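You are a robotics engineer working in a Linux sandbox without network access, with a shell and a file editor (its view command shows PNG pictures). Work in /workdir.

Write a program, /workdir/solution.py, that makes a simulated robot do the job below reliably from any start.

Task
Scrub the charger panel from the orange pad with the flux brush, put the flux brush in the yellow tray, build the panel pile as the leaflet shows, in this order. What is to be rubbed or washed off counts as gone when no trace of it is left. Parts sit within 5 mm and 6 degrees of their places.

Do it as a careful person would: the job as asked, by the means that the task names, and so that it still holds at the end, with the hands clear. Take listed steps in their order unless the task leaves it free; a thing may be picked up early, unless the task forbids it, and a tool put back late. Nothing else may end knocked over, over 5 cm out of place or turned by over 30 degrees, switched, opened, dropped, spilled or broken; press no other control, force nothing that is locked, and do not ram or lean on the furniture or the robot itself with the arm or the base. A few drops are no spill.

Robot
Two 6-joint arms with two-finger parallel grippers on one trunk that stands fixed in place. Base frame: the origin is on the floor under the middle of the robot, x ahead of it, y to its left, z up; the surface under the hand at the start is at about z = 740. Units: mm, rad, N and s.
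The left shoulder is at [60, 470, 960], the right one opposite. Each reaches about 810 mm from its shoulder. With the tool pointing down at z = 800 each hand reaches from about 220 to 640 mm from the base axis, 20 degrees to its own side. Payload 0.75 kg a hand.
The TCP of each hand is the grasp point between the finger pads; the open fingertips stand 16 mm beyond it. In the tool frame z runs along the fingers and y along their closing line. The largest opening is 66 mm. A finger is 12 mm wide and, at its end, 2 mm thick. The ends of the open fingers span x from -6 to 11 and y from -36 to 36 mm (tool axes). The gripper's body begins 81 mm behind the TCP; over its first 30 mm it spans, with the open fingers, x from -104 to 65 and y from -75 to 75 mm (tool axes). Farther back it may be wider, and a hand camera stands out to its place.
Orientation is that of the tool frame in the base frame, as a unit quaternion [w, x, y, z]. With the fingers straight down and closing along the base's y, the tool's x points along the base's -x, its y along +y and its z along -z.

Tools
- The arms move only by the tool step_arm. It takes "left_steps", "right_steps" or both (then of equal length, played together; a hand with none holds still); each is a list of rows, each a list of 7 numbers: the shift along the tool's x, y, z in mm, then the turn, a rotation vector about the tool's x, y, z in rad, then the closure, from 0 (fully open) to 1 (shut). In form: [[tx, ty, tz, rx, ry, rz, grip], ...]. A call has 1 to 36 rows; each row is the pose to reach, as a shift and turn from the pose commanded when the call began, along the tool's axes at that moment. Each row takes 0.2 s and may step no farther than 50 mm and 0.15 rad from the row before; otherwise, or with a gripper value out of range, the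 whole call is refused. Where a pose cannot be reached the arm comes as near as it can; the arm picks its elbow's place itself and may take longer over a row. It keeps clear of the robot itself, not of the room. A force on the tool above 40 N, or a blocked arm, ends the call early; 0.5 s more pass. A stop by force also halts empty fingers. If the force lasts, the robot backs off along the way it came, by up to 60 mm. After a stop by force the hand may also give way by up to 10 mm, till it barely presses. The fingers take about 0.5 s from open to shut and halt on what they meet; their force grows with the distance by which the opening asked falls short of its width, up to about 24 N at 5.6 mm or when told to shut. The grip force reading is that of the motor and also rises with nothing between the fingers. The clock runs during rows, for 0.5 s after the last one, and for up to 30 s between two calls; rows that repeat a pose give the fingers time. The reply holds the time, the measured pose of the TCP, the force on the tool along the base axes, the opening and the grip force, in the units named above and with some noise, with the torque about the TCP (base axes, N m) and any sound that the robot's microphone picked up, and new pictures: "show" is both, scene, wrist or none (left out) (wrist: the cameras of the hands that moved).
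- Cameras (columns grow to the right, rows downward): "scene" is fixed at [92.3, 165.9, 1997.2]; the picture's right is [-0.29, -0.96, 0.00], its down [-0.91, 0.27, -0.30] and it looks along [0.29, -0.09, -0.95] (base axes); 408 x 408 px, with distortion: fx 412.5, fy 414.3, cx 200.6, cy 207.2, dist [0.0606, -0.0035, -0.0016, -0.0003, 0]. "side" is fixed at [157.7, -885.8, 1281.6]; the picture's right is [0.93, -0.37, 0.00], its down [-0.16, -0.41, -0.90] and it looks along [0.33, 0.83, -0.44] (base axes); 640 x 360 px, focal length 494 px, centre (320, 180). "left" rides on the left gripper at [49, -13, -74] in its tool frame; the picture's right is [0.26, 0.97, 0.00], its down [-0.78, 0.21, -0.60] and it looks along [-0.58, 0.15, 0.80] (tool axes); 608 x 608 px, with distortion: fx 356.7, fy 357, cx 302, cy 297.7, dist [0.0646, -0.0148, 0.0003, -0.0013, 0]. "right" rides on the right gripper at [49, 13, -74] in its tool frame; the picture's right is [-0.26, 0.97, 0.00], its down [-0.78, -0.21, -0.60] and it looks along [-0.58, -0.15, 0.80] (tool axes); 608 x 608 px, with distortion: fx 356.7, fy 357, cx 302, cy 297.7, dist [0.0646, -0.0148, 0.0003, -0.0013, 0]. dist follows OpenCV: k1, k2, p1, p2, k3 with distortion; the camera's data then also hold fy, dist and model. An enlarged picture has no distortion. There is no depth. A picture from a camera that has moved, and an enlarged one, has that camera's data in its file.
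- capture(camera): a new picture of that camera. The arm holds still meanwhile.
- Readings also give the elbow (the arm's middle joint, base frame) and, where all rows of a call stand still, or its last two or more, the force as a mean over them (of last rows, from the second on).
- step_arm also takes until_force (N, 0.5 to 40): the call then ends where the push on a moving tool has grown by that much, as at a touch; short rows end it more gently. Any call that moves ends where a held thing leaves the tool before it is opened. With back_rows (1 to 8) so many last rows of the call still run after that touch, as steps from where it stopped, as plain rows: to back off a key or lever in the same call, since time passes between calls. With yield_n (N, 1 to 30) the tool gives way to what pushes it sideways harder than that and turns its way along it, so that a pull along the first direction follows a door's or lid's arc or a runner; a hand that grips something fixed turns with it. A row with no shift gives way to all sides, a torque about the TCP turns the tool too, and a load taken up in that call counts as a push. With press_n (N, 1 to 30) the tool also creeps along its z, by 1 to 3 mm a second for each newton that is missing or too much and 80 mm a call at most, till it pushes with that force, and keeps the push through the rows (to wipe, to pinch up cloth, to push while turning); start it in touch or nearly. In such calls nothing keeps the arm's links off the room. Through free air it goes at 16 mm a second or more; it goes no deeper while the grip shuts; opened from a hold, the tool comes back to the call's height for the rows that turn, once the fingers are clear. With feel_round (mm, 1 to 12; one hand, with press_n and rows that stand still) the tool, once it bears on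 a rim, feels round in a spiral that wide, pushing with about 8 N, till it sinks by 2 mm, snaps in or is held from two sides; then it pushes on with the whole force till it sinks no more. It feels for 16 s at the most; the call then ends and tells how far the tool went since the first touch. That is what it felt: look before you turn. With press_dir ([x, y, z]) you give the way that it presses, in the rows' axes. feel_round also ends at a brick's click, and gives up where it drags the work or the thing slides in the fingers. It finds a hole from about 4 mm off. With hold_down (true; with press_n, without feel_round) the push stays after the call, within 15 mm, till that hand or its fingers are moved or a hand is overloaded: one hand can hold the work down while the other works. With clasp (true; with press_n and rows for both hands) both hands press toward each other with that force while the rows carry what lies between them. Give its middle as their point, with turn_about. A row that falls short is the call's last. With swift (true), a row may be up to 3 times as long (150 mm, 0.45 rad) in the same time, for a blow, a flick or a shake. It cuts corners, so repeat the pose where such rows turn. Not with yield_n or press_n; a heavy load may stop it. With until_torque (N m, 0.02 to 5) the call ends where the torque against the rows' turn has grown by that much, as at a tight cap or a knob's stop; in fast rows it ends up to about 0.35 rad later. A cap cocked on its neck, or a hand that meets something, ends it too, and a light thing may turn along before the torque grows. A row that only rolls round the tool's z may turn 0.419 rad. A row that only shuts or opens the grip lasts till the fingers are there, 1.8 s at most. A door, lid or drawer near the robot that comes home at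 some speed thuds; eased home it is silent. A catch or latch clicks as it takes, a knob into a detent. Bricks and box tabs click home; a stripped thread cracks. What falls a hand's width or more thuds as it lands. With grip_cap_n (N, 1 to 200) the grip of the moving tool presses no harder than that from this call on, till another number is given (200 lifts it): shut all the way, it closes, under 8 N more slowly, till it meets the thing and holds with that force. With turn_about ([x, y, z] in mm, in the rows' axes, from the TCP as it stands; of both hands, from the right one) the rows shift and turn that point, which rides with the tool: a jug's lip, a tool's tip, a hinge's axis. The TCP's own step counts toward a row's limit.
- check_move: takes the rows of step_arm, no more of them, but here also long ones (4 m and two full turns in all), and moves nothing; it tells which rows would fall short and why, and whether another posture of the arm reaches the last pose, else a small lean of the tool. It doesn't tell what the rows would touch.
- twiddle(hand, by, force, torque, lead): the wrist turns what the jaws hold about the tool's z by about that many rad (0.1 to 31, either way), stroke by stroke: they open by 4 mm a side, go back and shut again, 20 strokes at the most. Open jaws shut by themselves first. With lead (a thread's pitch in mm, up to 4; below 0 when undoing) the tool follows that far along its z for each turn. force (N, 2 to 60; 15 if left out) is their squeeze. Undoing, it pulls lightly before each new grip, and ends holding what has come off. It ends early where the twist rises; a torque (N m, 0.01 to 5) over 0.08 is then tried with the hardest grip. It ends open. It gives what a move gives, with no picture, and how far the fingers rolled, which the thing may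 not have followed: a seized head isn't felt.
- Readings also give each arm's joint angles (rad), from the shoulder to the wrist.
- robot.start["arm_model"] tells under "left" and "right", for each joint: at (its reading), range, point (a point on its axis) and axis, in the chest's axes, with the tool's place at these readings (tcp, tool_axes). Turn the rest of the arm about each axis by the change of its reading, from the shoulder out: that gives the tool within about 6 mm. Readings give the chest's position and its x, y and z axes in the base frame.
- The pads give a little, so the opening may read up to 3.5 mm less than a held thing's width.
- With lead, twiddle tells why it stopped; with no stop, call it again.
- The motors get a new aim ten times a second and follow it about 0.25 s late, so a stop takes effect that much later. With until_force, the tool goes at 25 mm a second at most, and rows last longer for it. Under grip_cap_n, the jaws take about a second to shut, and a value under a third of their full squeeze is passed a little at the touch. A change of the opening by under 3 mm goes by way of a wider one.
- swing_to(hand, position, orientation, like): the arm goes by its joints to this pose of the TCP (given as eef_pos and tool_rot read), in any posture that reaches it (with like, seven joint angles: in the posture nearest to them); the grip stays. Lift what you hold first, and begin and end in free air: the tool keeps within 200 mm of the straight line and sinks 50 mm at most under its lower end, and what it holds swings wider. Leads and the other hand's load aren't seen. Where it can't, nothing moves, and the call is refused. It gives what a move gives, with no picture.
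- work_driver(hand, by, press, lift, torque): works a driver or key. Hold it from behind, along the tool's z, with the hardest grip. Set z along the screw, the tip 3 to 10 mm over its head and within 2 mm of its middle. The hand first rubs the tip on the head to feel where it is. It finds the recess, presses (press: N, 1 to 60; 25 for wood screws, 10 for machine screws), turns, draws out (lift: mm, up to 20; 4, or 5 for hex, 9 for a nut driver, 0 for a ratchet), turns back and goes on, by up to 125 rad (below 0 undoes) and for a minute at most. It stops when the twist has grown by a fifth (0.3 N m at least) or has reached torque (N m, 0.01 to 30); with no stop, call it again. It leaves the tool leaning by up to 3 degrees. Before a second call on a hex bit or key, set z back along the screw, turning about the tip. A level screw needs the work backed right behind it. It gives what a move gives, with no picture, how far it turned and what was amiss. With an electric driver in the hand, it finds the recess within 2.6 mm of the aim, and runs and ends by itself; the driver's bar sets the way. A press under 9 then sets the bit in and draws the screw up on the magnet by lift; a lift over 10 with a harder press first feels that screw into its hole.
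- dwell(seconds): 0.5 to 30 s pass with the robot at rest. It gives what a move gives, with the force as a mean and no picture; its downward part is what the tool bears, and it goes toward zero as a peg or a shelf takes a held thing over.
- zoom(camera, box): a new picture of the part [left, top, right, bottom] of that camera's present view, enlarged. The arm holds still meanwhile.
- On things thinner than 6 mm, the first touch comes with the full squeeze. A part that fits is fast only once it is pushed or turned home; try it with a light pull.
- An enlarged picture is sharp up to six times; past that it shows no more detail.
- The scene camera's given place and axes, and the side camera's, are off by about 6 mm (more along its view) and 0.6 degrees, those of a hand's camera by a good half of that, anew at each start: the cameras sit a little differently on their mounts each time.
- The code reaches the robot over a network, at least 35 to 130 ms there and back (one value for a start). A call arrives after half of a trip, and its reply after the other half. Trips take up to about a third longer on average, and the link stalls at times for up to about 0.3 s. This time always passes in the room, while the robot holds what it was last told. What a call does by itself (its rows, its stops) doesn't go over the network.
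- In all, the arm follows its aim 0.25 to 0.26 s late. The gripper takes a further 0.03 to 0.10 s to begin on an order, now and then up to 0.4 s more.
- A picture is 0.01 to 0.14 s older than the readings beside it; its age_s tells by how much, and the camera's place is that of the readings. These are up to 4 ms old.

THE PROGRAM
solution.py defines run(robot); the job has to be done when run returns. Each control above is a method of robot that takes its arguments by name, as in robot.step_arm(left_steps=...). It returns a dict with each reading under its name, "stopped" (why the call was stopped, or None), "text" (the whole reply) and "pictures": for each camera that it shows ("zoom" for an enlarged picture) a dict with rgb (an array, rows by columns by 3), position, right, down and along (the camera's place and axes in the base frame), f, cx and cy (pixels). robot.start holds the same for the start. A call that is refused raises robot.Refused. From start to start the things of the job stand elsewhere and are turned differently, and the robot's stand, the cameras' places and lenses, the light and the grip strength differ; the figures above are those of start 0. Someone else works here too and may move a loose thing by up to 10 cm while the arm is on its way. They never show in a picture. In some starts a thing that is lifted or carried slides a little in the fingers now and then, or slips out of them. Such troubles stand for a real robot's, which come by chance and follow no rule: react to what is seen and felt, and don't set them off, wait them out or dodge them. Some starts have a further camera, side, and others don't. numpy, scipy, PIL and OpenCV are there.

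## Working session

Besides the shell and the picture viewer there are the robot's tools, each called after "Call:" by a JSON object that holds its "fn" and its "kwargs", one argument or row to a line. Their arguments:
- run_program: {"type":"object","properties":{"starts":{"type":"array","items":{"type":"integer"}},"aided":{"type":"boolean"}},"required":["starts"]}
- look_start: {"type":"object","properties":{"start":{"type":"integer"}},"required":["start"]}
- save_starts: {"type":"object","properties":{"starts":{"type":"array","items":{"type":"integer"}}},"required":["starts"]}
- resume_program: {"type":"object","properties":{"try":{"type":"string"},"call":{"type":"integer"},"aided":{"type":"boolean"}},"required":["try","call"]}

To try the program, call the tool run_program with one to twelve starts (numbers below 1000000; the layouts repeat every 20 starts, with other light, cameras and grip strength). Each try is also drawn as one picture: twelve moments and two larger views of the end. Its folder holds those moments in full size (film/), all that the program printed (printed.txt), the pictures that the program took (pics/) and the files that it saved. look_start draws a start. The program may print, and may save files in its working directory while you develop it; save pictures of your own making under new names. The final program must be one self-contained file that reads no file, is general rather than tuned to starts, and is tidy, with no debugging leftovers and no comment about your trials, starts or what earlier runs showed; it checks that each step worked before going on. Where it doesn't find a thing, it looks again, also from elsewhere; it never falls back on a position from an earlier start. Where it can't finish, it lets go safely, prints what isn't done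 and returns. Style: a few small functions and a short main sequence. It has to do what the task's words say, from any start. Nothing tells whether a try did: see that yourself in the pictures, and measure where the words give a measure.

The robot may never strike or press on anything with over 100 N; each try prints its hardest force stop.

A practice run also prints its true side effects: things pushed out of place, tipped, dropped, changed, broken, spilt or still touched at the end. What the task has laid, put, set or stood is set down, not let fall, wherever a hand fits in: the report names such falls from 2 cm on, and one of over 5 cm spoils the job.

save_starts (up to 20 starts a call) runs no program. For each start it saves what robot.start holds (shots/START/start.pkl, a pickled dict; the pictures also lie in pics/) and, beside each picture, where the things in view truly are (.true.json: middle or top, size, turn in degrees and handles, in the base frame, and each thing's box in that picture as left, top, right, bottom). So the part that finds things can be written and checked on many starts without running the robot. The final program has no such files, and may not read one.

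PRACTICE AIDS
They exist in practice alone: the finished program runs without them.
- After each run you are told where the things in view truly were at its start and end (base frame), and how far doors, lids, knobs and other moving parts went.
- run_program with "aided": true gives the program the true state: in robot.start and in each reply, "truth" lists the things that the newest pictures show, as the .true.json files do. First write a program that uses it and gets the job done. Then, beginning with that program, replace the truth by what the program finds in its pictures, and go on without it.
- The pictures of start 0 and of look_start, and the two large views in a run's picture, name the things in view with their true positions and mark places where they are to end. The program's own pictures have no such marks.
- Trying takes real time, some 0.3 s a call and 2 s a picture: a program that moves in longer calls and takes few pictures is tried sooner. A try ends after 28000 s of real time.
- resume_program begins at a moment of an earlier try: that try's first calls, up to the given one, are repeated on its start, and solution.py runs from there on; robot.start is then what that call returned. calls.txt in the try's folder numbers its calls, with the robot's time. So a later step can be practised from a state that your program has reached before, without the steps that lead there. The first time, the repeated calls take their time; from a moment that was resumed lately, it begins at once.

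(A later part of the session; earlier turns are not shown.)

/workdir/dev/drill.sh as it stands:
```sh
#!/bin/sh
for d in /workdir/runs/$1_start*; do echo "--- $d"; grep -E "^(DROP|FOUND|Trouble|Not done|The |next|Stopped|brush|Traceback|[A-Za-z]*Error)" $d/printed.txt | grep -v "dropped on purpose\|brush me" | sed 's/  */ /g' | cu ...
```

Call:
{"fn": "run_program", "kwargs": {
  "starts": [26,27,28,29,30,31],
  "aided": true
}}

```text
start 26: the program ran to its end; ended at 298 s after 173 calls; force stops 0; side effects: none; picture: runs/046_start26/film.png
truly, at the start (base frame, mm): flux brush middle [357.0, -217.0, 747.0], turned 90.0 degrees; charger panel middle [389.0, 27.0, 754.0], turned 87.0 degrees; yellow tray top [496.0, -392.0, 744.0], turned -93.0 degrees; panel carrier middle [589.0, 41.0, 778.0], turned 104.0 degrees; charger panel middle [460.0, -189.0, 749.0], turned -82.0 degrees; charger panel middle [645.0, -213.0, 749.0], turned -79.0 degrees; separator sheet middle [473.0, 387.0, 838.0], turned 1.0 degrees; charger panel middle [375.0, 223.0, 749.0], turned -92.0 degrees; charger panel middle [509.0, 273.0, 749.0], turned -94.0 degrees; separator sheet middle [472.0, 427.0, 838.0], turned 1.0 degrees; charger panel middle [637.0, 277.0, 749.0], turned -94.0 degrees; cardboard cover middle [471.0, 471.0, 838.0], turned 1.0 degrees; orange pad middle [389.0, 27.0, 742.0], turned -95.0 degrees
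truly, at the end (base frame, mm): flux brush middle [357.0, -217.0, 747.0], turned 90.0 degrees; charger panel middle [389.0, 27.0, 754.0], turned 87.0 degrees; yellow tray top [496.0, -392.0, 744.0], turned -93.0 degrees; panel carrier middle [589.0, 41.0, 778.0], turned 104.0 degrees; charger panel middle [460.0, -189.0, 749.0], turned -82.0 degrees; charger panel middle [645.0, -213.0, 749.0], turned -79.0 degrees; separator sheet middle [473.0, 387.0, 838.0], turned 1.0 degrees; charger panel middle [512.0, 52.0, 785.0], turned 76.0 degrees; charger panel middle [509.0, 273.0, 749.0], turned -94.0 degrees; separator sheet middle [472.0, 427.0, 838.0], turned 1.0 degrees; charger panel middle [637.0, 277.0, 749.0], turned -94.0 degrees; cardboard cover middle [471.0, 471.0, 838.0], turned 1.0 degrees
truly, parts that move: bottom left small parts cabinet drawer slides from 0 (shut) to 125 (open) mm: 0 at the start, 0 to 0 on the way, 0 at the end
ook 70 panel 79/79 [0. 0. 0. 0. 0. 0.]
fallen 0.8 [511.6   46.98 778.8 ] 50.08967084640088 745.7515767201972
FOUND panel fallen [518.1  45.3 784.4] 50 true ([512.0, 52.0, 785.0], 51) look 70
Trouble: no way to bring a panel to the carrier.
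look 71 carrier 42/43 [-0.1 -0.1  0.  -0.  -0.  -0. ]
look 72 holder 98/112 [-0.1  0.  -0.   0.   0.   0. ]
look 73 tray 28/28 [-0. -0. -0.  0.  0.  0.]
look 74 pad 28/28 [-0.   0.1 -0.   0.   0.  -0. ]
look 75 panel 59/59 [ 0.  0. -0.  0. -0.  0.]
look 76 panel 78/79 [-0.2 -0.1 -0.   0.  -0.  -0. ]
look 77 panel 79/79 [ 0.  0. -0.  0. -0. -0.]
look 78 panel 79/79 [ 0. -0. -0.  0. -0.  0.]
look 79 panel 79/79 [-0. -0.  0.  0.  0.  0.]
look 80 panel 79/79 [-0.  0.  0.  0. -0.  0.]
look 81 brush 44/44 [-0.  0. -0.  0. -0. -0.]
Trouble: no way to bring a panel to the carrier.
look 82 carrier 42/43 [-0. -0.  0. -0. -0. -0.]
look 83 holder 98/112 [ 0.   0.1 -0.   0.   0.  -0. ]
look 84 tray 28/28 [ 0.  0. -0.  0.  0.  0.]
look 85 pad 28/28 [ 0.  -0.1 -0.   0.   0.   0. ]
look 86 panel 59/59 [-0. -0. -0.  0. -0. -0.]
look 87 panel 78/79 [ 0.  0. -0.  0. -0. -0.]
look 88 panel 79/79 [-0.  0. -0.  0. -0.  0.]
look 89 panel 79/79 [ 0.  0. -0.  0. -0. -0.]
look 90 panel 79/79 [ 0. -0.  0.  0.  0. -0.]
look 91 panel 79/79 [-0.  0.  0.  0. -0. -0.]
look 92 brush 44/44 [-0.  -0.1 -0.   0.  -0.   0. ]
Trouble: no way to bring a panel to the carrier.
look 93 carrier 42/43 [ 0.  0.  0. -0. -0.  0.]
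look 94 holder 98/112 [ 0.   0.1 -0.   0.   0.   0. ]
look 95 tray 28/28 [ 0.  0. -0.  0.  0.  0.]
look 96 pad 28/28 [ 0.   0.1 -0.   0.   0.  -0. ]
look 97 panel 59/59 [ 0.  0. -0.  0. -0.  0.]
look 98 panel 78/79 [-0. -0.  0.  0. -0. -0.]
look 99 panel 79/79 [-0.  0. -0.  0. -0.  0.]
look 100 panel 79/79 [-0. -0. -0.  0. -0.  0.]
look 101 panel 79/79 [-0.  0.  0.  0.  0. -0.]
look 102 panel 79/79 [ 0.  0.  0.  0. -0. -0.]
look 103 brush 44/44 [ 0.  0. -0.  0. -0. -0.]
Trouble: no way to bring a panel to the carrier.
look 104 carrier 42/43 [ 0.  0.  0. -0. -0. -0.]
look 105 holder 98/112 [ 0.  0. -0.  0.  0.  0.]
look 106 tray 28/28 [-0. -0. -0.  0.  0. -0.]
look 107 pad 28/28 [-0. -0. -0.  0.  0.  0.]
look 108 panel 59/59 [-0.  0. -0.  0. -0. -0.]
look 109 panel 78/79 [ 0.  0. -0.  0. -0. -0.]
look 110 panel 79/79 [ 0.  0. -0.  0. -0.  0.]
look 111 panel 79/79 [ 0.  0. -0.  0. -0. -0.]
look 112 panel 79/79 [-0. -0.  0.  0.  0.  0.]
look 113 panel 79/79 [-0. -0.  0.  0. -0.  0.]
look 114 brush 44/44 [-0. -0. -0.  0. -0. -0.]
Not done: STUCK

start 27: the program ran to its end; ended at 824 s after 502 calls; force stops 0; side effects: none; picture: runs/046_start27/film.png
truly, at the start (base frame, mm): flux brush middle [362.0, -289.0, 747.0], turned 92.0 degrees; charger panel middle [388.0, -10.0, 754.0], turned 92.0 degrees; yellow tray top [582.0, -428.0, 744.0], turned -102.0 degrees; panel carrier middle [560.0, -7.0, 778.0], turned -88.0 degrees; charger panel middle [478.0, -248.0, 749.0], turned -93.0 degrees; charger panel middle [624.0, -229.0, 749.0], turned -97.0 degrees; separator sheet middle [586.0, 335.0, 838.0], turned 7.0 degrees; charger panel middle [367.0, 263.0, 749.0], turned -91.0 degrees; charger panel middle [502.0, 206.0, 749.0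], turned -93.0 degrees; separator sheet middle [582.0, 375.0, 838.0], turned 7.0 degrees; charger panel middle [626.0, 207.0, 749.0], turned -96.0 degrees; cardboard cover middle [576.0, 418.0, 838.0], turned 7.0 degrees; orange pad middle [388.0, -10.0, 742.0], turned -90.0 degrees; parts bin middle [755.0, 950.0, 1010.0], turned -90.0 degrees
truly, at the end (base frame, mm): flux brush middle [362.0, -289.0, 747.0], turned 92.0 degrees; charger panel middle [388.0, -10.0, 754.0], turned 92.0 degrees; yellow tray top [582.0, -428.0, 744.0], turned -102.0 degrees; panel carrier middle [586.0, -9.0, 778.0], turned -97.0 degrees; charger panel middle [633.0, -11.0, 755.0], turned -97.0 degrees; charger panel middle [624.0, -34.0, 775.0], turned -98.0 degrees; separator sheet middle [587.0, -9.0, 765.0], turned 83.0 degrees; charger panel middle [533.0, -24.0, 775.0], turned -96.0 degrees; charger panel middle [565.0, 161.0, 764.0], turned -83.0 degrees; separator sheet middle [603.0, 121.0, 840.0], turned 84.0 degrees; charger panel middle [541.0, -3.0, 755.0], turned -97.0 degrees; cardboard cover middle [576.0, 418.0, 838.0], turned 7.0 degrees
truly, parts that move: bottom left small parts cabinet drawer slides from 0 (shut) to 125 (open) mm: 0 at the start, 0 to 0 on the way, 0 at the end; bottom right small parts cabinet drawer slides from 0 (shut) to 125 (open) mm: 0 at the start, 0 to 0 on the way, 0 at the end; bottom third small parts cabinet drawer slides from 0 (shut) to 125 (open) mm: 0 at the start, 0 to 0 on the way, 0 at the end; bottom second small parts cabinet drawer slides from 0 (shut) to 125 (open) mm: 0 at the start, 0 to 0 on the way, 0 at the end
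where it was.
look 182 carrier 14/26 [-0.1 -0.2  0.  -0.   0.  -0. ]
look 183 holder 49/51 [-0.  -0.1 -0.  -0.   0.  -0. ]
look 184 tray 26/28 [ 0.  0. -0.  0.  0.  0.]
look 185 pad 28/28 [-0.  0. -0.  0.  0. -0.]
look 186 panel 59/59 [-0. -0.  0. -0. -0.  0.]
look 187 panel 72/79 [ 0.  0. -0.  0.  0. -0.]
look 188 brush 44/44 [-0. -0.  0. -0. -0. -0.]
look 189 carrier 9/26 [0. 0. 0. 0. 0. 0.]
look 190 carrier 14/26 [0. 0. 0. 0. 0. 0.]
FOUND carrier flat [595.1  -4.  778. ] 0 true ([586.0, -9.0, 778.0], 0) look 190
next move [537.4 -10.2 786.4   0.    0.   -1.7] ['left', 10, '']
look 191 panel 5/68 [ 3.3 -0.3 -3.3  0.2  0.1  0.3]
look 192 panel 18/27 [  3.4  -7.  -20.4   0.9  -0.4   0.3]
look 193 panel 0/0 [0. 0. 0. 0. 0. 0.]
look 194 panel 0/0 [0. 0. 0. 0. 0. 0.]
Trouble: the panel is not where it was.
look 195 carrier 15/26 [ 0.   0.3  0.  -0.   0.   0.1]
look 196 holder 48/51 [-0.   0.1 -0.  -0.   0.   0. ]
look 197 tray 26/28 [-0.1  0.  -0.   0.   0.  -0. ]
look 198 pad 28/28 [-0. -0. -0.  0.  0.  0.]
look 199 panel 59/59 [-0.  0.  0. -0. -0. -0.]
look 200 panel 6/6 [ 3.3 -3.2  0.  -0.   0.   1.2]
look 201 brush 44/44 [ 0.  0.  0. -0. -0.  0.]
look 202 carrier 8/26 [0. 0. 0. 0. 0. 0.]
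look 203 carrier 15/26 [0. 0. 0. 0. 0. 0.]
FOUND carrier flat [595.1  -3.7 778. ] 0 true ([586.0, -9.0, 778.0], 0) look 203
Trouble: no way to bring a panel to the carrier.
look 204 carrier 15/26 [-0.  -0.1  0.  -0.   0.  -0. ]
look 205 holder 49/51 [ 0.  -0.1 -0.  -0.   0.  -0. ]
look 206 tray 26/28 [ 0. -0. -0.  0.  0. -0.]
look 207 pad 28/28 [ 0.  0. -0.  0.  0.  0.]
look 208 panel 59/59 [-0. -0.  0. -0. -0.  0.]
look 209 panel 3/6 [ 2.5 -7.7  0.   0.   0.   2.6]
look 210 brush 44/44 [-0. -0.  0. -0. -0. -0.]
look 211 carrier 8/26 [0. 0. 0. 0. 0. 0.]
look 212 carrier 15/26 [0. 0. 0. 0. 0. 0.]
FOUND carrier flat [595.   -3.9 778. ] 0 true ([586.0, -9.0, 778.0], 0) look 212
look 213 panel 3/3 [ 3.3 -3.   0.   0.   0.   2.8]
look 214 panel 10/79 [0. 0. 0. 0. 0. 0.]
look 215 panel 15/79 [0. 0. 0. 0. 0. 0.]
fallen 0.26 [818.26 186.68 718.1 ] 49.71276169045213 664.7285764240817
look 216 panel 3/57 [0. 0. 0. 0. 0. 0.]
look 217 panel 2/59 [0. 0. 0. 0. 0. 0.]
fallen 0.43 [632.5  126.39 761.38] 147.77853210597124 723.4450023719342
look 218 panel 72/79 [0. 0. 0. 0. 0. 0.]
look 219 panel 76/79 [0. 0. 0. 0. 0. 0.]
fallen 0.82 [542.55 -21.1  764.04] 0.5395197077344814 763.1938036461088
FOUND panel fallen [542.6 -21.  772.8] 1 true ([533.0, -24.0, 775.0], 0) look 219
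Not done: STUCK

start 28: the program ran to its end; ended at 1146 s after 533 calls; force stops 0; side effects: none; picture: runs/046_start28/film.png
truly, at the start (base frame, mm): flux brush middle [310.0, -171.0, 747.0], turned 89.0 degrees; charger panel middle [332.0, 99.0, 754.0], turned 99.0 degrees; yellow tray top [561.0, -311.0, 744.0], turned -81.0 degrees; panel carrier middle [557.0, 100.0, 778.0], turned -85.0 degrees; charger panel middle [419.0, -137.0, 749.0], turned -82.0 degrees; charger panel middle [607.0, -127.0, 749.0], turned -55.0 degrees; separator sheet middle [527.0, 439.0, 838.0], turned -11.0 degrees; charger panel middle [336.0, 419.0, 749.0], turned 100.0 degrees; charger panel middle [453.0, 315.0, 749.0], turned -89.0 degrees; separator sheet middle [535.0, 479.0, 838.0], turned -11.0 degrees; charger panel middle [573.0, 315.0, 749.0], turned -92.0 degrees; cardboard cover middle [543.0, 521.0, 838.0], turned -11.0 degrees; orange pad middle [332.0, 99.0, 742.0], turned -83.0 degrees; yellow tray middle [561.0, -311.0, 750.0], turned -81.0 degrees
truly, at the end (base frame, mm): flux brush middle [310.0, -171.0, 747.0], turned 89.0 degrees; charger panel middle [332.0, 99.0, 754.0], turned 99.0 degrees; yellow tray top [561.0, -311.0, 744.0], turned -81.0 degrees; panel carrier middle [557.0, 100.0, 778.0], turned -85.0 degrees; charger panel middle [419.0, -137.0, 749.0], turned -82.0 degrees; charger panel middle [607.0, -127.0, 749.0], turned -55.0 degrees; separator sheet middle [555.0, 101.0, 765.0], turned -85.0 degrees; charger panel middle [603.0, 105.0, 755.0], turned -85.0 degrees; charger panel middle [570.0, 144.0, 775.0], turned -76.0 degrees; separator sheet middle [535.0, 479.0, 838.0], turned -11.0 degrees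; charger panel middle [511.0, 95.0, 755.0], turned -85.0 degrees; cardboard cover middle [543.0, 521.0, 838.0], turned -11.0 degrees
truly, parts that move: bottom left small parts cabinet drawer slides from 0 (shut) to 125 (open) mm: 0 at the start, 0 to 0 on the way, 0 at the end; third left small parts cabinet drawer slides from 0 (shut) to 125 (open) mm: 0 at the start, 0 to 0 on the way, 0 at the end; second left small parts cabinet drawer slides from 0 (shut) to 125 (open) mm: 0 at the start, 0 to 0 on the way, 0 at the end; bottom right small parts cabinet drawer slides from 0 (shut) to 125 (open) mm: 0 at the start, 0 to 0 on the way, 0 at the end; bottom third small parts cabinet drawer slides from 0 (shut) to 125 (open) mm: 0 at the start, 0 to 0 on the way, 0 at the end
. 0. 0.]
fallen 0.12 [494.8   85.66 790.61] 146.3449510803456 744.7522193058489
look 298 panel 2/59 [0. 0. 0. 0. 0. 0.]
look 299 panel 0/59 [0. 0. 0. 0. 0. 0.]
fallen 0.07 [613.62  63.03 811.3 ] 167.69588560057562 774.7979789988273
look 300 panel 1/1 [0. 0. 0. 0. 0. 0.]
look 301 panel 2/59 [0. 0. 0. 0. 0. 0.]
fallen 0.22 [589.59 534.29 776.22] 147.17643010621583 713.9227788025556
look 302 panel 3/41 [0. 0. 0. 0. 0. 0.]
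look 303 panel 12/79 [0. 0. 0. 0. 0. 0.]
fallen 0.15 [515.58 473.03 736.53] 20.83610775847587 709.2673414675869
look 304 panel 4/67 [0. 0. 0. 0. 0. 0.]
look 305 panel 19/79 [0. 0. 0. 0. 0. 0.]
fallen 0.14 [ 526.1  -332.68  742.37] 33.29427955570544 715.5375878569505
look 306 panel 4/72 [0. 0. 0. 0. 0. 0.]
look 307 panel 24/79 [0. 0. 0. 0. 0. 0.]
fallen 0.2 [ 595.13 -320.71  738.2 ] 30.602551406292633 708.3994837827162
look 308 panel 0/0 [0. 0. 0. 0. 0. 0.]
look 309 panel 1/59 [0. 0. 0. 0. 0. 0.]
fallen 0.1 [534.67 523.98 796.13] 161.28618495430632 764.4616248903204
look 310 panel 0/59 [0. 0. 0. 0. 0. 0.]
look 311 panel 7/59 [0. 0. 0. 0. 0. 0.]
fallen 0.13 [496.17  77.9  789.83] 137.78948298641873 716.5696725875979
look 312 panel 0/59 [0. 0. 0. 0. 0. 0.]
look 313 panel 7/59 [0. 0. 0. 0. 0. 0.]
fallen 0.16 [488.52 113.16 803.81] 139.14920941544102 752.7494912290274
look 314 panel 0/52 [0. 0. 0. 0. 0. 0.]
look 315 panel 2/50 [0. 0. 0. 0. 0. 0.]
fallen 0.02 [1027.69  336.27  761.97] 156.15396228378728 712.0075801735599
look 316 panel 1/59 [0. 0. 0. 0. 0. 0.]
look 317 panel 2/59 [0. 0. 0. 0. 0. 0.]
fallen 0.04 [887.37 -71.58 768.18] 134.60952860750467 703.4935878221359
look 318 panel 1/59 [0. 0. 0. 0. 0. 0.]
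look 319 panel 2/59 [0. 0. 0. 0. 0. 0.]
fallen 0.05 [893.83  48.35 770.75] 141.0412834217446 710.0994948920606
look 320 panel 7/72 [0. 0. 0. 0. 0. 0.]
look 321 panel 15/79 [0. 0. 0. 0. 0. 0.]
fallen 0.16 [ 531.87 -333.35  736.91] 33.14712615578777 711.3848003584404
look 322 panel 5/73 [0. 0. 0. 0. 0. 0.]
look 323 panel 19/79 [0. 0. 0. 0. 0. 0.]
fallen 0.26 [ 613.9  -314.27  742.62] 26.421567871880878 718.325673199775
look 324 panel 5/58 [0. 0. 0. 0. 0. 0.]
look 325 panel 6/59 [0. 0. 0. 0. 0. 0.]
fallen 0.12 [586.    39.81 793.77] 140.98786276895495 748.5579281510084
look 326 panel 1/59 [0. 0. 0. 0. 0. 0.]
look 327 panel 4/59 [0. 0. 0. 0. 0. 0.]
fallen 0.06 [883.3   30.72 764.34] 159.32024282524083 722.2160269632182
The panel was not found again.
FOUND panel fallen [445.  317.  749.3] 0 true ([570.0, 144.0, 775.0], 0) look 327
Not done: STUCK

start 29: the program ran to its end; ended at 946 s after 461 calls; force stops 0; side effects: none; picture: runs/046_start29/film.png
truly, at the start (base frame, mm): flux brush middle [247.0, -269.0, 747.0], turned 90.0 degrees; charger panel middle [300.0, 2.0, 754.0], turned 78.0 degrees; yellow tray top [482.0, -450.0, 744.0], turned -83.0 degrees; panel carrier middle [517.0, -7.0, 778.0], turned -82.0 degrees; charger panel middle [356.0, -273.0, 749.0], turned -88.0 degrees; charger panel middle [482.0, -275.0, 749.0], turned -96.0 degrees; separator sheet middle [434.0, 345.0, 838.0], turned 6.0 degrees; charger panel middle [268.0, 287.0, 749.0], turned -90.0 degrees; charger panel middle [404.0, 223.0, 749.0], turned -82.0 degrees; separator sheet middle [430.0, 385.0, 838.0], turned 6.0 degrees; charger panel middle [543.0, 222.0, 749.0], turned -92.0 degrees; cardboard cover middle [425.0, 428.0, 838.0], turned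 6.0 degrees; orange pad middle [300.0, 2.0, 742.0], turned -104.0 degrees
truly, at the end (base frame, mm): flux brush middle [247.0, -269.0, 747.0], turned 90.0 degrees; charger panel middle [300.0, 2.0, 754.0], turned 78.0 degrees; yellow tray top [482.0, -450.0, 744.0], turned -83.0 degrees; panel carrier middle [517.0, -7.0, 778.0], turned -82.0 degrees; charger panel middle [356.0, -273.0, 749.0], turned -88.0 degrees; charger panel middle [562.0, 0.0, 755.0], turned -82.0 degrees; separator sheet middle [518.0, -7.0, 765.0], turned 97.0 degrees; charger panel middle [268.0, 287.0, 749.0], turned -90.0 degrees; charger panel middle [537.0, 31.0, 775.0], turned -71.0 degrees; separator sheet middle [430.0, 385.0, 838.0], turned 6.0 degrees; charger panel middle [471.0, -13.0, 755.0], turned -82.0 degrees; cardboard cover middle [425.0, 428.0, 838.0], turned 6.0 degrees
truly, parts that move: bottom left small parts cabinet drawer slides from 0 (shut) to 125 (open) mm: 0 at the start, 0 to 0 on the way, 0 at the end; bottom right small parts cabinet drawer slides from 0 (shut) to 125 (open) mm: 0 at the start, 0 to 0 on the way, 0 at the end; bottom third small parts cabinet drawer slides from 0 (shut) to 125 (open) mm: 0 at the start, 0 to 0 on the way, 0 at the end; bottom second small parts cabinet drawer slides from 0 (shut) to 125 (open) mm: 0 at the start, 0 to 0 on the way, 0 at the end
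allen 0.21 [458.48 -21.85 789.25] 167.58587325615358 752.7667442312023
look 251 panel 4/59 [0. 0. 0. 0. 0. 0.]
look 252 panel 5/59 [0. 0. 0. 0. 0. 0.]
fallen 0.17 [532.72 -74.31 792.51] 146.80084835922716 753.732880593613
look 253 panel 10/28 [0. 0. 0. 0. 0. 0.]
look 254 panel 10/79 [0. 0. 0. 0. 0. 0.]
fallen 0.12 [439.59 370.4  747.41] 26.760976165027184 706.7539470254426
look 255 panel 8/78 [0. 0. 0. 0. 0. 0.]
look 256 panel 10/79 [0. 0. 0. 0. 0. 0.]
fallen 0.2 [500.7   53.57 758.8 ] 34.90993205142305 711.6036658616292
look 257 panel 7/79 [0. 0. 0. 0. 0. 0.]
look 258 panel 15/79 [0. 0. 0. 0. 0. 0.]
fallen 0.09 [ 450.28 -474.74  753.85] 51.90543166845082 682.3785017675606
look 259 panel 10/75 [0. 0. 0. 0. 0. 0.]
look 260 panel 19/79 [0. 0. 0. 0. 0. 0.]
fallen 0.24 [ 496.61 -440.06  798.5 ] 11.59156429752556 781.4467618318828
look 261 panel 0/1 [0. 0. 0. 0. 0. 0.]
look 262 panel 1/59 [0. 0. 0. 0. 0. 0.]
fallen -0.0 [426.33 409.37 791.7 ] 124.66403019532905 746.2677657819559
look 263 panel 4/6 [0. 0. 0. 0. 0. 0.]
look 264 panel 1/59 [0. 0. 0. 0. 0. 0.]
fallen 0.12 [496.14 417.57 791.93] 121.74541633952121 728.4825439306295
look 265 panel 2/59 [0. 0. 0. 0. 0. 0.]
look 266 panel 2/59 [0. 0. 0. 0. 0. 0.]
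fallen 0.06 [ 837.83 -198.66  768.07] 142.15550542114465 720.9379410754776
look 267 panel 1/59 [0. 0. 0. 0. 0. 0.]
look 268 panel 3/59 [0. 0. 0. 0. 0. 0.]
fallen 0.07 [798.99 -26.84 766.7 ] 156.65108005392764 717.7937714240928
look 269 panel 0/59 [0. 0. 0. 0. 0. 0.]
look 270 panel 0/59 [0. 0. 0. 0. 0. 0.]
fallen 0.01 [1023.23   35.42  764.  ] 144.99999999999997 724.9183558710662
look 271 panel 1/59 [0. 0. 0. 0. 0. 0.]
look 272 panel 0/59 [0. 0. 0. 0. 0. 0.]
fallen 0.03 [800.65  80.28 765.96] 123.30065632152015 713.1448874479444
look 273 panel 5/72 [0. 0. 0. 0. 0. 0.]
look 274 panel 7/79 [0. 0. 0. 0. 0. 0.]
fallen 0.25 [ 437.87 -464.42  752.29] 38.244924000984625 722.63610082815
look 275 panel 10/77 [0. 0. 0. 0. 0. 0.]
look 276 panel 21/79 [0. 0. 0. 0. 0. 0.]
fallen 0.38 [ 472.24 -431.31  837.1 ] 1.9458896922205666 834.1759662903648
look 277 panel 2/59 [0. 0. 0. 0. 0. 0.]
look 278 panel 2/59 [0. 0. 0. 0. 0. 0.]
fallen 0.18 [534.47 -77.5  793.72] 144.93538595651907 754.3768485495674
look 279 panel 4/59 [0. 0. 0. 0. 0. 0.]
look 280 panel 3/59 [0. 0. 0. 0. 0. 0.]
fallen 0.06 [ 880.68 -227.6   760.35] 133.05199218483173 702.9582960910932
The panel was not found again.
FOUND panel fallen [418.2 209.4 748.2] 0 true ([268.0, 287.0, 749.0], 0) look 280
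Not done: STUCK

start 30: the program ran to its end; ended at 1265 s after 655 calls; force stops 0; side effects: none; picture: runs/046_start30/film.png
truly, at the start (base frame, mm): flux brush middle [302.0, -222.0, 747.0], turned 89.0 degrees; charger panel middle [350.0, 14.0, 754.0], turned 95.0 degrees; yellow tray top [483.0, -381.0, 744.0], turned -103.0 degrees; panel carrier middle [540.0, 40.0, 778.0], turned -101.0 degrees; charger panel middle [428.0, -200.0, 749.0], turned -87.0 degrees; charger panel middle [573.0, -193.0, 749.0], turned 71.0 degrees; separator sheet middle [409.0, 395.0, 838.0], turned -5.0 degrees; charger panel middle [327.0, 242.0, 749.0], turned -97.0 degrees; charger panel middle [446.0, 280.0, 749.0], turned -86.0 degrees; separator sheet middle [413.0, 435.0, 838.0], turned -5.0 degrees; charger panel middle [597.0, 302.0, 749.0], turned 82.0 degrees; cardboard cover middle [417.0, 478.0, 838.0], turned -5.0 degrees; orange pad middle [350.0, 14.0, 742.0], turned -87.0 degrees; yellow tray middle [483.0, -381.0, 750.0], turned -103.0 degrees
truly, at the end (base frame, mm): flux brush middle [301.0, -223.0, 747.0], turned 92.0 degrees; charger panel middle [350.0, 14.0, 754.0], turned 95.0 degrees; yellow tray top [483.0, -381.0, 744.0], turned -103.0 degrees; panel carrier middle [540.0, 40.0, 778.0], turned -101.0 degrees; charger panel middle [494.0, 49.0, 775.0], turned -101.0 degrees; charger panel middle [475.0, 44.0, 796.0], turned -82.0 degrees; separator sheet middle [540.0, 40.0, 765.0], turned 79.0 degrees; charger panel middle [586.0, 33.0, 775.0], turned -101.0 degrees; charger panel middle [585.0, 30.0, 755.0], turned -102.0 degrees; separator sheet middle [540.0, 41.0, 785.0], turned -101.0 degrees; charger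 panel middle [495.0, 52.0, 755.0], turned -101.0 degrees; cardboard cover middle [417.0, 478.0, 838.0], turned -5.0 degrees
truly, parts that move: bottom left small parts cabinet drawer slides from 0 (shut) to 125 (open) mm: 0 at the start, 0 to 0 on the way, 0 at the end; bottom right small parts cabinet drawer slides from 0 (shut) to 125 (open) mm: 0 at the start, 0 to 0 on the way, 0 at the end; bottom third small parts cabinet drawer slides from 0 (shut) to 125 (open) mm: 0 at the start, 0 to 0 on the way, 0 at the end; bottom second small parts cabinet drawer slides from 0 (shut) to 125 (open) mm: 0 at the start, 0 to 0 on the way, 0 at the end; third left small parts cabinet drawer slides from 0 (shut) to 125 (open) mm: 0 at the start, 0 to 0 on the way, 0 at the end; second left small parts cabinet drawer slides from 0 (shut) to 125 (open) mm: 0 at the start, 0 to 0 on the way, 0 at the end
llen 0.28 [ 456.98 -357.02  760.98] 6.2524618508212955 751.1931512253169
look 299 panel 2/73 [0. 0. 0. 0. 0. 0.]
look 300 panel 20/79 [0. 0. 0. 0. 0. 0.]
fallen 0.27 [ 515.45 -358.07  782.15] 27.052765285835704 743.841720024025
look 301 panel 0/59 [0. 0. 0. 0. 0. 0.]
look 302 panel 2/59 [0. 0. 0. 0. 0. 0.]
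fallen 0.17 [558.11 133.36 810.34] 175.97403636090675 788.7797370617365
look 303 panel 3/59 [0. 0. 0. 0. 0. 0.]
look 304 panel 3/59 [0. 0. 0. 0. 0. 0.]
fallen 0.26 [583.06  80.36 807.19] 145.56393881630024 765.2431672623239
look 305 panel 7/71 [0. 0. 0. 0. 0. 0.]
look 306 panel 12/79 [0. 0. 0. 0. 0. 0.]
fallen 0.2 [ 468.49 -348.39  746.42] 30.728339770267084 716.1593158063336
look 307 panel 4/68 [0. 0. 0. 0. 0. 0.]
look 308 panel 14/79 [0. 0. 0. 0. 0. 0.]
fallen 0.17 [ 550.03 -394.21  717.2 ] 20.190653375046814 685.9112407876164
look 309 panel 3/59 [0. 0. 0. 0. 0. 0.]
look 310 panel 2/59 [0. 0. 0. 0. 0. 0.]
fallen 0.15 [560.81 145.2  791.37] 116.46508613695163 729.0425877746453
look 311 panel 4/59 [0. 0. 0. 0. 0. 0.]
look 312 panel 6/59 [0. 0. 0. 0. 0. 0.]
fallen 0.25 [265.86 440.98 789.01] 127.04338821574324 736.0525914467287
look 313 panel 4/59 [0. 0. 0. 0. 0. 0.]
look 314 panel 4/59 [0. 0. 0. 0. 0. 0.]
fallen 0.22 [579.37  74.7  813.6 ] 142.67176637688286 766.1537925329569
look 315 panel 0/59 [0. 0. 0. 0. 0. 0.]
look 316 panel 2/59 [0. 0. 0. 0. 0. 0.]
fallen 0.04 [ 885.34 -106.37  768.19] 150.05815924448464 710.9891977121493
look 317 panel 1/59 [0. 0. 0. 0. 0. 0.]
look 318 panel 2/59 [0. 0. 0. 0. 0. 0.]
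fallen 0.18 [557.19 129.32 812.73] 175.37562240354333 788.0152118197177
look 319 panel 6/59 [0. 0. 0. 0. 0. 0.]
look 320 panel 9/59 [0. 0. 0. 0. 0. 0.]
fallen 0.3 [274.74 308.69 793.9 ] 139.0772167055874 747.5073629649478
look 321 panel 0/66 [0. 0. 0. 0. 0. 0.]
look 322 panel 5/79 [0. 0. 0. 0. 0. 0.]
fallen 0.3 [ 498.06 -361.79  732.79] 28.146170591010783 691.2733890802585
look 323 panel 1/59 [0. 0. 0. 0. 0. 0.]
look 324 panel 12/59 [0. 0. 0. 0. 0. 0.]
fallen 0.0 [573.77 -28.68 786.27] 112.65730416182323 695.7022263938337
look 325 panel 0/59 [0. 0. 0. 0. 0. 0.]
look 326 panel 5/59 [0. 0. 0. 0. 0. 0.]
fallen 0.04 [ 494.94 -535.49  755.81] 147.038906151531 710.3906556802573
look 327 panel 1/59 [0. 0. 0. 0. 0. 0.]
look 328 panel 3/59 [0. 0. 0. 0. 0. 0.]
fallen 0.04 [765.08 -37.45 758.91] 148.71234466113725 718.8190197744271
The panel was not found again.
FOUND panel fallen [ 405.4 -153.8  756.4] 5 true ([350.0, 14.0, 754.0], 180) look 328
Not done: STUCK

start 31: the program ran to its end; ended at 1224 s after 564 calls; force stops 0; side effects: none; picture: runs/046_start31/film.png
truly, at the start (base frame, mm): flux brush middle [366.0, -367.0, 747.0], turned 94.0 degrees; charger panel middle [396.0, -87.0, 754.0], turned 86.0 degrees; yellow tray top [600.0, -484.0, 744.0], turned -100.0 degrees; panel carrier middle [592.0, -63.0, 778.0], turned -83.0 degrees; charger panel middle [511.0, -290.0, 749.0], turned -104.0 degrees; charger panel middle [638.0, -312.0, 749.0], turned 94.0 degrees; separator sheet middle [600.0, 292.0, 838.0], turned 4.0 degrees; charger panel middle [382.0, 155.0, 749.0], turned -83.0 degrees; charger panel middle [503.0, 163.0, 749.0], turned -93.0 degrees; separator sheet middle [597.0, 332.0, 838.0], turned 4.0 degrees;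 charger panel middle [622.0, 163.0, 749.0], turned -100.0 degrees; cardboard cover middle [594.0, 375.0, 838.0], turned 4.0 degrees; orange pad middle [396.0, -87.0, 742.0], turned -96.0 degrees
truly, at the end (base frame, mm): flux brush middle [366.0, -367.0, 747.0], turned 94.0 degrees; charger panel middle [395.0, -87.0, 754.0], turned 88.0 degrees; yellow tray top [600.0, -484.0, 744.0], turned -100.0 degrees; panel carrier middle [592.0, -63.0, 778.0], turned -83.0 degrees; charger panel middle [635.0, -57.0, 755.0], turned -83.0 degrees; charger panel middle [638.0, -312.0, 749.0], turned 94.0 degrees; separator sheet middle [590.0, -62.0, 765.0], turned -83.0 degrees; charger panel middle [547.0, -67.0, 755.0], turned -84.0 degrees; charger panel middle [503.0, 163.0, 749.0], turned -93.0 degrees; separator sheet middle [597.0, 332.0, 838.0], turned 4.0 degrees; charger panel middle [564.0, 8.0, 775.0], turned -85.0 degrees; cardboard cover middle [594.0, 375.0, 838.0], turned 4.0 degrees
truly, parts that move: bottom third small parts cabinet drawer slides from 0 (shut) to 125 (open) mm: 0 at the start, 0 to 0 on the way, 0 at the end; bottom left small parts cabinet drawer slides from 0 (shut) to 125 (open) mm: 0 at the start, 0 to 0 on the way, 0 at the end; bottom second small parts cabinet drawer slides from 0 (shut) to 125 (open) mm: 0 at the start, 0 to 0 on the way, 0 at the end
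15 [ 592.22 -106.59  818.04] 158.6591972253668 769.9123364718295
look 295 panel 7/30 [0. 0. 0. 0. 0. 0.]
look 296 panel 9/79 [0. 0. 0. 0. 0. 0.]
fallen 0.13 [622.11 331.81 740.23] 19.544413463249803 715.0342368446975
look 297 panel 1/59 [0. 0. 0. 0. 0. 0.]
look 298 panel 15/59 [0. 0. 0. 0. 0. 0.]
fallen 0.24 [631.77 -33.8  801.84] 112.28678053093084 754.1602447485484
look 299 panel 3/59 [0. 0. 0. 0. 0. 0.]
look 300 panel 2/59 [0. 0. 0. 0. 0. 0.]
fallen 0.05 [552.08 -80.66 791.44] 155.69963132533988 742.2897325541838
look 301 panel 1/66 [0. 0. 0. 0. 0. 0.]
look 302 panel 11/79 [0. 0. 0. 0. 0. 0.]
fallen 0.15 [ 573.68 -472.53  732.66] 12.020030124114028 713.7756396773827
look 303 panel 2/71 [0. 0. 0. 0. 0. 0.]
look 304 panel 19/79 [0. 0. 0. 0. 0. 0.]
fallen 0.24 [ 643.22 -483.22  762.82] 12.503322093576726 749.2071875426508
look 305 panel 1/59 [0. 0. 0. 0. 0. 0.]
look 306 panel 1/59 [0. 0. 0. 0. 0. 0.]
fallen 0.05 [ 187.4  -412.52  792.78] 124.89452934665958 747.4330047326836
look 307 panel 34/79 [0. 0. 0. 0. 0. 0.]
look 308 panel 1/53 [0. 0. 0. 0. 0. 0.]
fallen 0.05 [1028.28 -409.53  784.18] 87.45334552929178 740.947480880732
look 309 panel 0/59 [0. 0. 0. 0. 0. 0.]
look 310 panel 3/59 [0. 0. 0. 0. 0. 0.]
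fallen 0.06 [ 914.79 -196.11  766.84] 141.12456140869043 722.515250997018
look 311 panel 8/44 [0. 0. 0. 0. 0. 0.]
look 312 panel 11/59 [0. 0. 0. 0. 0. 0.]
fallen 0.36 [333.64 -45.52 823.46] 161.1640193451128 777.7114361001167
look 313 panel 7/59 [0. 0. 0. 0. 0. 0.]
look 314 panel 7/59 [0. 0. 0. 0. 0. 0.]
fallen 0.23 [329.02 346.84 770.96] 147.3075915561745 718.7529781404003
look 315 panel 1/59 [0. 0. 0. 0. 0. 0.]
look 316 panel 3/59 [0. 0. 0. 0. 0. 0.]
fallen 0.04 [ 848.09 -122.76  765.94] 167.54862683727708 731.1496506027235
look 317 panel 1/59 [0. 0. 0. 0. 0. 0.]
look 318 panel 3/59 [0. 0. 0. 0. 0. 0.]
fallen 0.06 [ 799.93 -213.32  762.07] 166.53978358118445 724.7762882727468
look 319 panel 2/59 [0. 0. 0. 0. 0. 0.]
look 320 panel 5/59 [0. 0. 0. 0. 0. 0.]
fallen 0.09 [ 946.95 -196.27  742.14] 154.0026389923495 695.8985146880094
look 321 panel 1/58 [0. 0. 0. 0. 0. 0.]
look 322 panel 6/59 [0. 0. 0. 0. 0. 0.]
fallen 0.16 [ 580.12 -121.63  803.89] 166.6609856278343 768.3218966641148
look 323 panel 3/74 [0. 0. 0. 0. 0. 0.]
look 324 panel 7/79 [0. 0. 0. 0. 0. 0.]
fallen 0.4 [ 524.11 -488.35  665.19] 8.727269252539795 652.2924009568515
The panel was not found again.
FOUND panel fallen [361.9 116.3 749.1] 0 true ([503.0, 163.0, 749.0], 0) look 324
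Not done: STUCK
```

```bash
cd /workdir && dev/drill.sh 046 40
```

```text
--- /workdir/runs/046_start26
next move [382.7 218.8 740. 0. 0. -1.6] ['left', 14, '']
DROP 1 panel [505. 44. 848.] t 134.6
The panel was not found again.
FOUND panel fallen [382.7 219.8 749. ] 1 true ([509.0, 273.0, 749.0], 0) look 53
next move [382.8 219.9 740.2 0. -0. -1.6] ['left', 14, '']
Trouble: the panel is not where it was.
FOUND panel fallen [518.1 45.3 784.4] 50 true ([512.0, 52.0, 785.0], 51) look 70
Trouble: no way to bring a panel to the carrier.
Trouble: no way to bring a panel to the carrier.
Trouble: no way to bring a panel to the carrier.
Trouble: no way to bring a panel to the carrier.
Not done: STUCK
--- /workdir/runs/046_start27
next move [ 490.2 -246.6 740. -0. -0. -1.6] ['right', 18, '']
next move [632.1 212.3 740. -0. -0. -1.7] ['left', 10, '']
next move [ 635.8 -224.8 740. -0. -0. -1.7] ['right', 18, '']
next move [372.6 265. 740. -0. -0. -1.6] ['left', 10, '']
DROP 1 panel [399. 245. 849.] t 306.1
FOUND panel flat [398.4 246. 748.8] 0 true ([392.0, 244.0, 749.0], 0) look 58
next move [398.4 246. 740. 0. 0. -1.6] ['left', 10, '']
DROP 2 panel [512. 72. 857.] t 347.6
FOUND panel fallen [632.9 -7.8 768.9] 1 true ([622.0, -10.0, 775.0], 0) look 76
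FOUND panel fallen [540.1 70.9 771.9] 0 true ([531.0, 68.0, 775.0], 0) look 83
next move [540.1 70.8 763.1 -0. -0. -1.6] ['left', 18, '']
next move [632.9 -7.8 760.1 -0. -0. -1.7] ['left', 22, '']
DROP 3 panel [615. 1. 824.] t 477.1
FOUND panel fallen [618.7 -1.4 767.3] 1 true ([607.0, -2.0, 775.0], 0) look 111
next move [618.7 -1.5 758.5 -0. -0. -1.6] ['right', 18, '']
next move [615.1 -3. 766.2 -0. -0. -1.5] ['right', 18, '']
next move [508. 209.8 740. -0. -0. -1.6] ['left', 18, '']
DROP 4 panel [556. 174. 849.] t 662.9
FOUND panel fallen [555.7 168.3 764.8] 10 true ([549.0, 164.0, 763.0], 10) look 150
next move [555.7 166.8 756.1 -0.1 -0.1 -1.5] ['left', 10, '']
Trouble: the panel is not where it was.
FOUND panel flat [537.3 -10.2 795.2] 0 true ([533.0, -24.0, 775.0], 0) look 165
FOUND carrier flat [595.1 -3.9 778. ] 0 true ([586.0, -9.0, 778.0], 0) look 168
next move [537.3 -10.2 786.4 0. 0. -1.7] ['left', 10, '']
Trouble: the panel is not where it was.
FOUND carrier flat [595.1 -3.8 778. ] 0 true ([586.0, -9.0, 778.0], 0) look 179
next move [537.4 -10.2 786.4 0. 0. -1.7] ['left', 10, '']
Trouble: the panel is not where it was.
FOUND carrier flat [595.1 -4. 778. ] 0 true ([586.0, -9.0, 778.0], 0) look 190
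next move [537.4 -10.2 786.4 0. 0. -1.7] ['left', 10, '']
Trouble: the panel is not where it was.
FOUND carrier flat [595.1 -3.7 778. ] 0 true ([586.0, -9.0, 778.0], 0) look 203
Trouble: no way to bring a panel to the carrier.
FOUND carrier flat [595. -3.9 778. ] 0 true ([586.0, -9.0, 778.0], 0) look 212
FOUND panel fallen [542.6 -21. 772.8] 1 true ([533.0, -24.0, 775.0], 0) look 219
Not done: STUCK
--- /workdir/runs/046_start28
next move [325.5 420.6 740. 0. -0. 1.7] ['left', 7, '']
DROP 1 panel [605. 144. 866.] t 153.7
FOUND panel flat [605.8 140.8 754.8] 0 true ([614.0, 138.0, 755.0], 0) look 26
next move [605.8 140.8 746. 0. 0. -0.7] ['left', 7, '']
next move [563.7 317.7 740. 0. 0. -1.6] ['left', 6, '']
DROP 2 panel [534. 166. 840.] t 244.9
FOUND panel fallen [534.1 165.6 763.7] 15 true ([542.0, 163.0, 766.0], 15) look 51
next move [536.4 165.8 755.1 0.2 -0.2 -1.5] ['left', 7, '']
next move [443.6 316.9 740. 0. 0. -1.5] ['left', 7, '']
DROP 3 panel [581. 158. 848.] t 370.7
The panel was not found again.
FOUND panel fallen [445. 317. 749.3] 0 true ([570.0, 144.0, 775.0], 0) look 112
next move [445. 317.1 740.5 0. 0. -1.5] ['left', 6, '']
Trouble: the panel is not where it was.
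The panel was not found again.
FOUND panel fallen [445. 317. 749.3] 0 true ([570.0, 144.0, 775.0], 0) look 155
next move [445. 317.1 740.5 0. 0. -1.5] ['left', 6, '']
Trouble: the panel is not where it was.
The panel was not found again.
FOUND panel fallen [445. 317. 749.3] 0 true ([570.0, 144.0, 775.0], 0) look 198
next move [445. 317.1 740.5 0. 0. -1.5] ['left', 6, '']
Trouble: the panel is not where it was.
The panel was not found again.
FOUND panel fallen [445. 317. 749.3] 0 true ([570.0, 144.0, 775.0], 0) look 241
next move [445. 317.1 740.5 0. 0. -1.5] ['left', 6, '']
Trouble: the panel is not where it was.
The panel was not found again.
FOUND panel fallen [445. 317. 749.3] 0 true ([570.0, 144.0, 775.0], 0) look 284
next move [445. 317.1 740.5 0. 0. -1.5] ['left', 6, '']
Trouble: the panel is not where it was.
The panel was not found again.
FOUND panel fallen [445. 317. 749.3] 0 true ([570.0, 144.0, 775.0], 0) look 327
Not done: STUCK
--- /workdir/runs/046_start29
next move [ 480.7 -279.4 740. -0. -0. -1.7] ['right', 10, '']
DROP 1 panel [ 544. -191. 851.] t 136.7
FOUND panel flat [ 541.2 -192.8 748.8] 0 true ([540.0, -188.0, 752.0], 2) look 26
next move [ 541.2 -192.8 740. 0. 0. -1.7] ['right', 10, '']
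next move [545.7 217.8 740. -0. -0. -1.6] ['left', 10, '']
next move [406.9 219.9 740. -0. -0. -1.4] ['left', 14, '']
DROP 2 panel [418. 209. 839.] t 291.5
FOUND panel flat [418.2 209.2 748.8] 0 true ([416.0, 213.0, 749.0], 0) look 64
next move [418.2 209.2 740. 0. -0. -1.5] ['left', 14, '']
DROP 3 panel [554. 33. 850.] t 329.1
The panel was not found again.
FOUND panel fallen [418.2 209.4 748.2] 0 true ([268.0, 287.0, 749.0], 0) look 108
next move [418.2 209.4 739.4 0. 0. -1.4] ['left', 7, '']
Trouble: the panel is not where it was.
The panel was not found again.
FOUND panel fallen [418.2 209.4 748.2] 0 true ([268.0, 287.0, 749.0], 0) look 151
next move [418.2 209.4 739.4 0. 0. -1.4] ['left', 7, '']
Trouble: the panel is not where it was.
The panel was not found again.
FOUND panel fallen [418.2 209.4 748.2] 0 true ([268.0, 287.0, 749.0], 0) look 194
next move [418.2 209.4 739.4 0. 0. -1.4] ['left', 7, '']
Trouble: the panel is not where it was.
The panel was not found again.
FOUND panel fallen [418.2 209.4 748.2] 0 true ([268.0, 287.0, 749.0], 0) look 237
next move [418.2 209.4 739.4 0. 0. -1.4] ['left', 7, '']
Trouble: the panel is not where it was.
The panel was not found again.
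FOUND panel fallen [418.2 209.4 748.2] 0 true ([268.0, 287.0, 749.0], 0) look 280
Not done: STUCK
--- /workdir/runs/046_start30
next move [444. 287.5 740. 0. -0. -1.5] ['left', 10, '']
next move [594.7 312.8 740. -0. -0. 1.4] ['left', 11, '']
Trouble: the left arm stopped: stopped in row 7 (left hand): the held thing left the tool; the commanded pose 
next move [588.6 313.4 739.1 0. 0. 1.5] ['left', 11, '']
DROP 1 panel [556. 239. 857.] t 220.2
FOUND panel flat [556.7 237.3 748.8] 0 true ([557.0, 228.0, 752.0], 2) look 48
next move [556.7 237.3 740. -0. 0. 2.3] ['left', 3, '']
DROP 2 panel [544. 213. 861.] t 264.7
FOUND panel flat [546.7 212.8 748.8] 0 true ([546.0, 203.0, 753.0], 2) look 63
next move [546.7 212.8 740. -0. 0. 1.9] ['left', 3, '']
next move [324.9 247. 740. 0. -0. -1.7] ['left', 14, '']
next move [ 434.6 -192.5 740. 0. 0. -1.5] ['right', 18, '']
next move [ 579.7 -182.6 740. 0. -0. 1.3] ['right', 3, '']
next move [ 450. -150. 740. 0. 0. 3.1] ['right', 26, '']
DROP 3 panel [ 412. -156. 926.] t 587.7
next move [ 406.5 -159.1 735.2 -0. -0. -3.1] ['right', 18, '']
DROP 4 panel [478. 49. 887.] t 626.1
The panel was not found again.
FOUND panel fallen [ 405.4 -153.8 756.4] 5 true ([350.0, 14.0, 754.0], 180) look 164
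next move [ 404.7 -153.9 747.6 -0.1 -0. -3.1] ['right', 18, '']
Trouble: the panel is not where it was.
The panel was not found again.
FOUND panel fallen [ 405.4 -153.8 756.4] 5 true ([350.0, 14.0, 754.0], 180) look 205
next move [ 404.7 -153.9 747.6 -0.1 -0. -3.1] ['right', 18, '']
Trouble: the panel is not where it was.
The panel was not found again.
FOUND panel fallen [ 405.4 -153.8 756.4] 5 true ([350.0, 14.0, 754.0], 180) look 246
next move [ 404.7 -153.9 747.6 -0.1 -0. -3.1] ['right', 18, '']
Trouble: the panel is not where it was.
The panel was not found again.
FOUND panel fallen [ 405.4 -153.8 756.4] 5 true ([350.0, 14.0, 754.0], 180) look 287
next move [ 404.7 -153.9 747.6 -0.1 -0. -3.1] ['right', 18, '']
Trouble: the panel is not where it was.
The panel was not found again.
FOUND panel fallen [ 405.4 -153.8 756.4] 5 true ([350.0, 14.0, 754.0], 180) look 328
Not done: STUCK
--- /workdir/runs/046_start31
next move [ 514.3 -287.4 740. 0. 0. -1.8] ['right', 14, '']
next move [641.4 -51.1 746. -0. 0. -1.4] ['right', 18, '']
DROP 1 panel [640. -55. 826.] t 193.2
next move [382.9 156.1 740. -0. -0. -1.4] ['left', 2, '']
next move [360. 120. 740. -0. -0. -1.6] ['right', 18, '']
next move [622.7 165.6 740. -0. -0. -1.7] ['left', 6, '']
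next move [360. 120. 740. -0. -0. -1.6] ['right', 14, '']
DROP 2 panel [567. 9. 858.] t 387.9
The panel was not found again.
FOUND panel fallen [361.9 116.3 749.1] 0 true ([503.0, 163.0, 749.0], 0) look 109
next move [361.9 116.4 740.3 -0. 0. -1.6] ['right', 14, '']
Trouble: the panel is not where it was.
The panel was not found again.
FOUND panel fallen [361.9 116.3 749.1] 0 true ([503.0, 163.0, 749.0], 0) look 152
next move [361.9 116.4 740.3 -0. 0. -1.6] ['right', 14, '']
Trouble: the panel is not where it was.
The panel was not found again.
FOUND panel fallen [361.9 116.3 749.1] 0 true ([503.0, 163.0, 749.0], 0) look 195
next move [361.9 116.4 740.3 -0. 0. -1.6] ['right', 14, '']
Trouble: the panel is not where it was.
The panel was not found again.
FOUND panel fallen [361.9 116.3 749.1] 0 true ([503.0, 163.0, 749.0], 0) look 238
next move [361.9 116.4 740.3 -0. 0. -1.6] ['right', 14, '']
Trouble: the panel is not where it was.
The panel was not found again.
FOUND panel fallen [361.9 116.3 749.1] 0 true ([503.0, 163.0, 749.0], 0) look 281
next move [361.9 116.4 740.3 -0. 0. -1.6] ['right', 14, '']
Trouble: the panel is not where it was.
The panel was not found again.
FOUND panel fallen [361.9 116.3 749.1] 0 true ([503.0, 163.0, 749.0], 0) look 324
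Not done: STUCK
```

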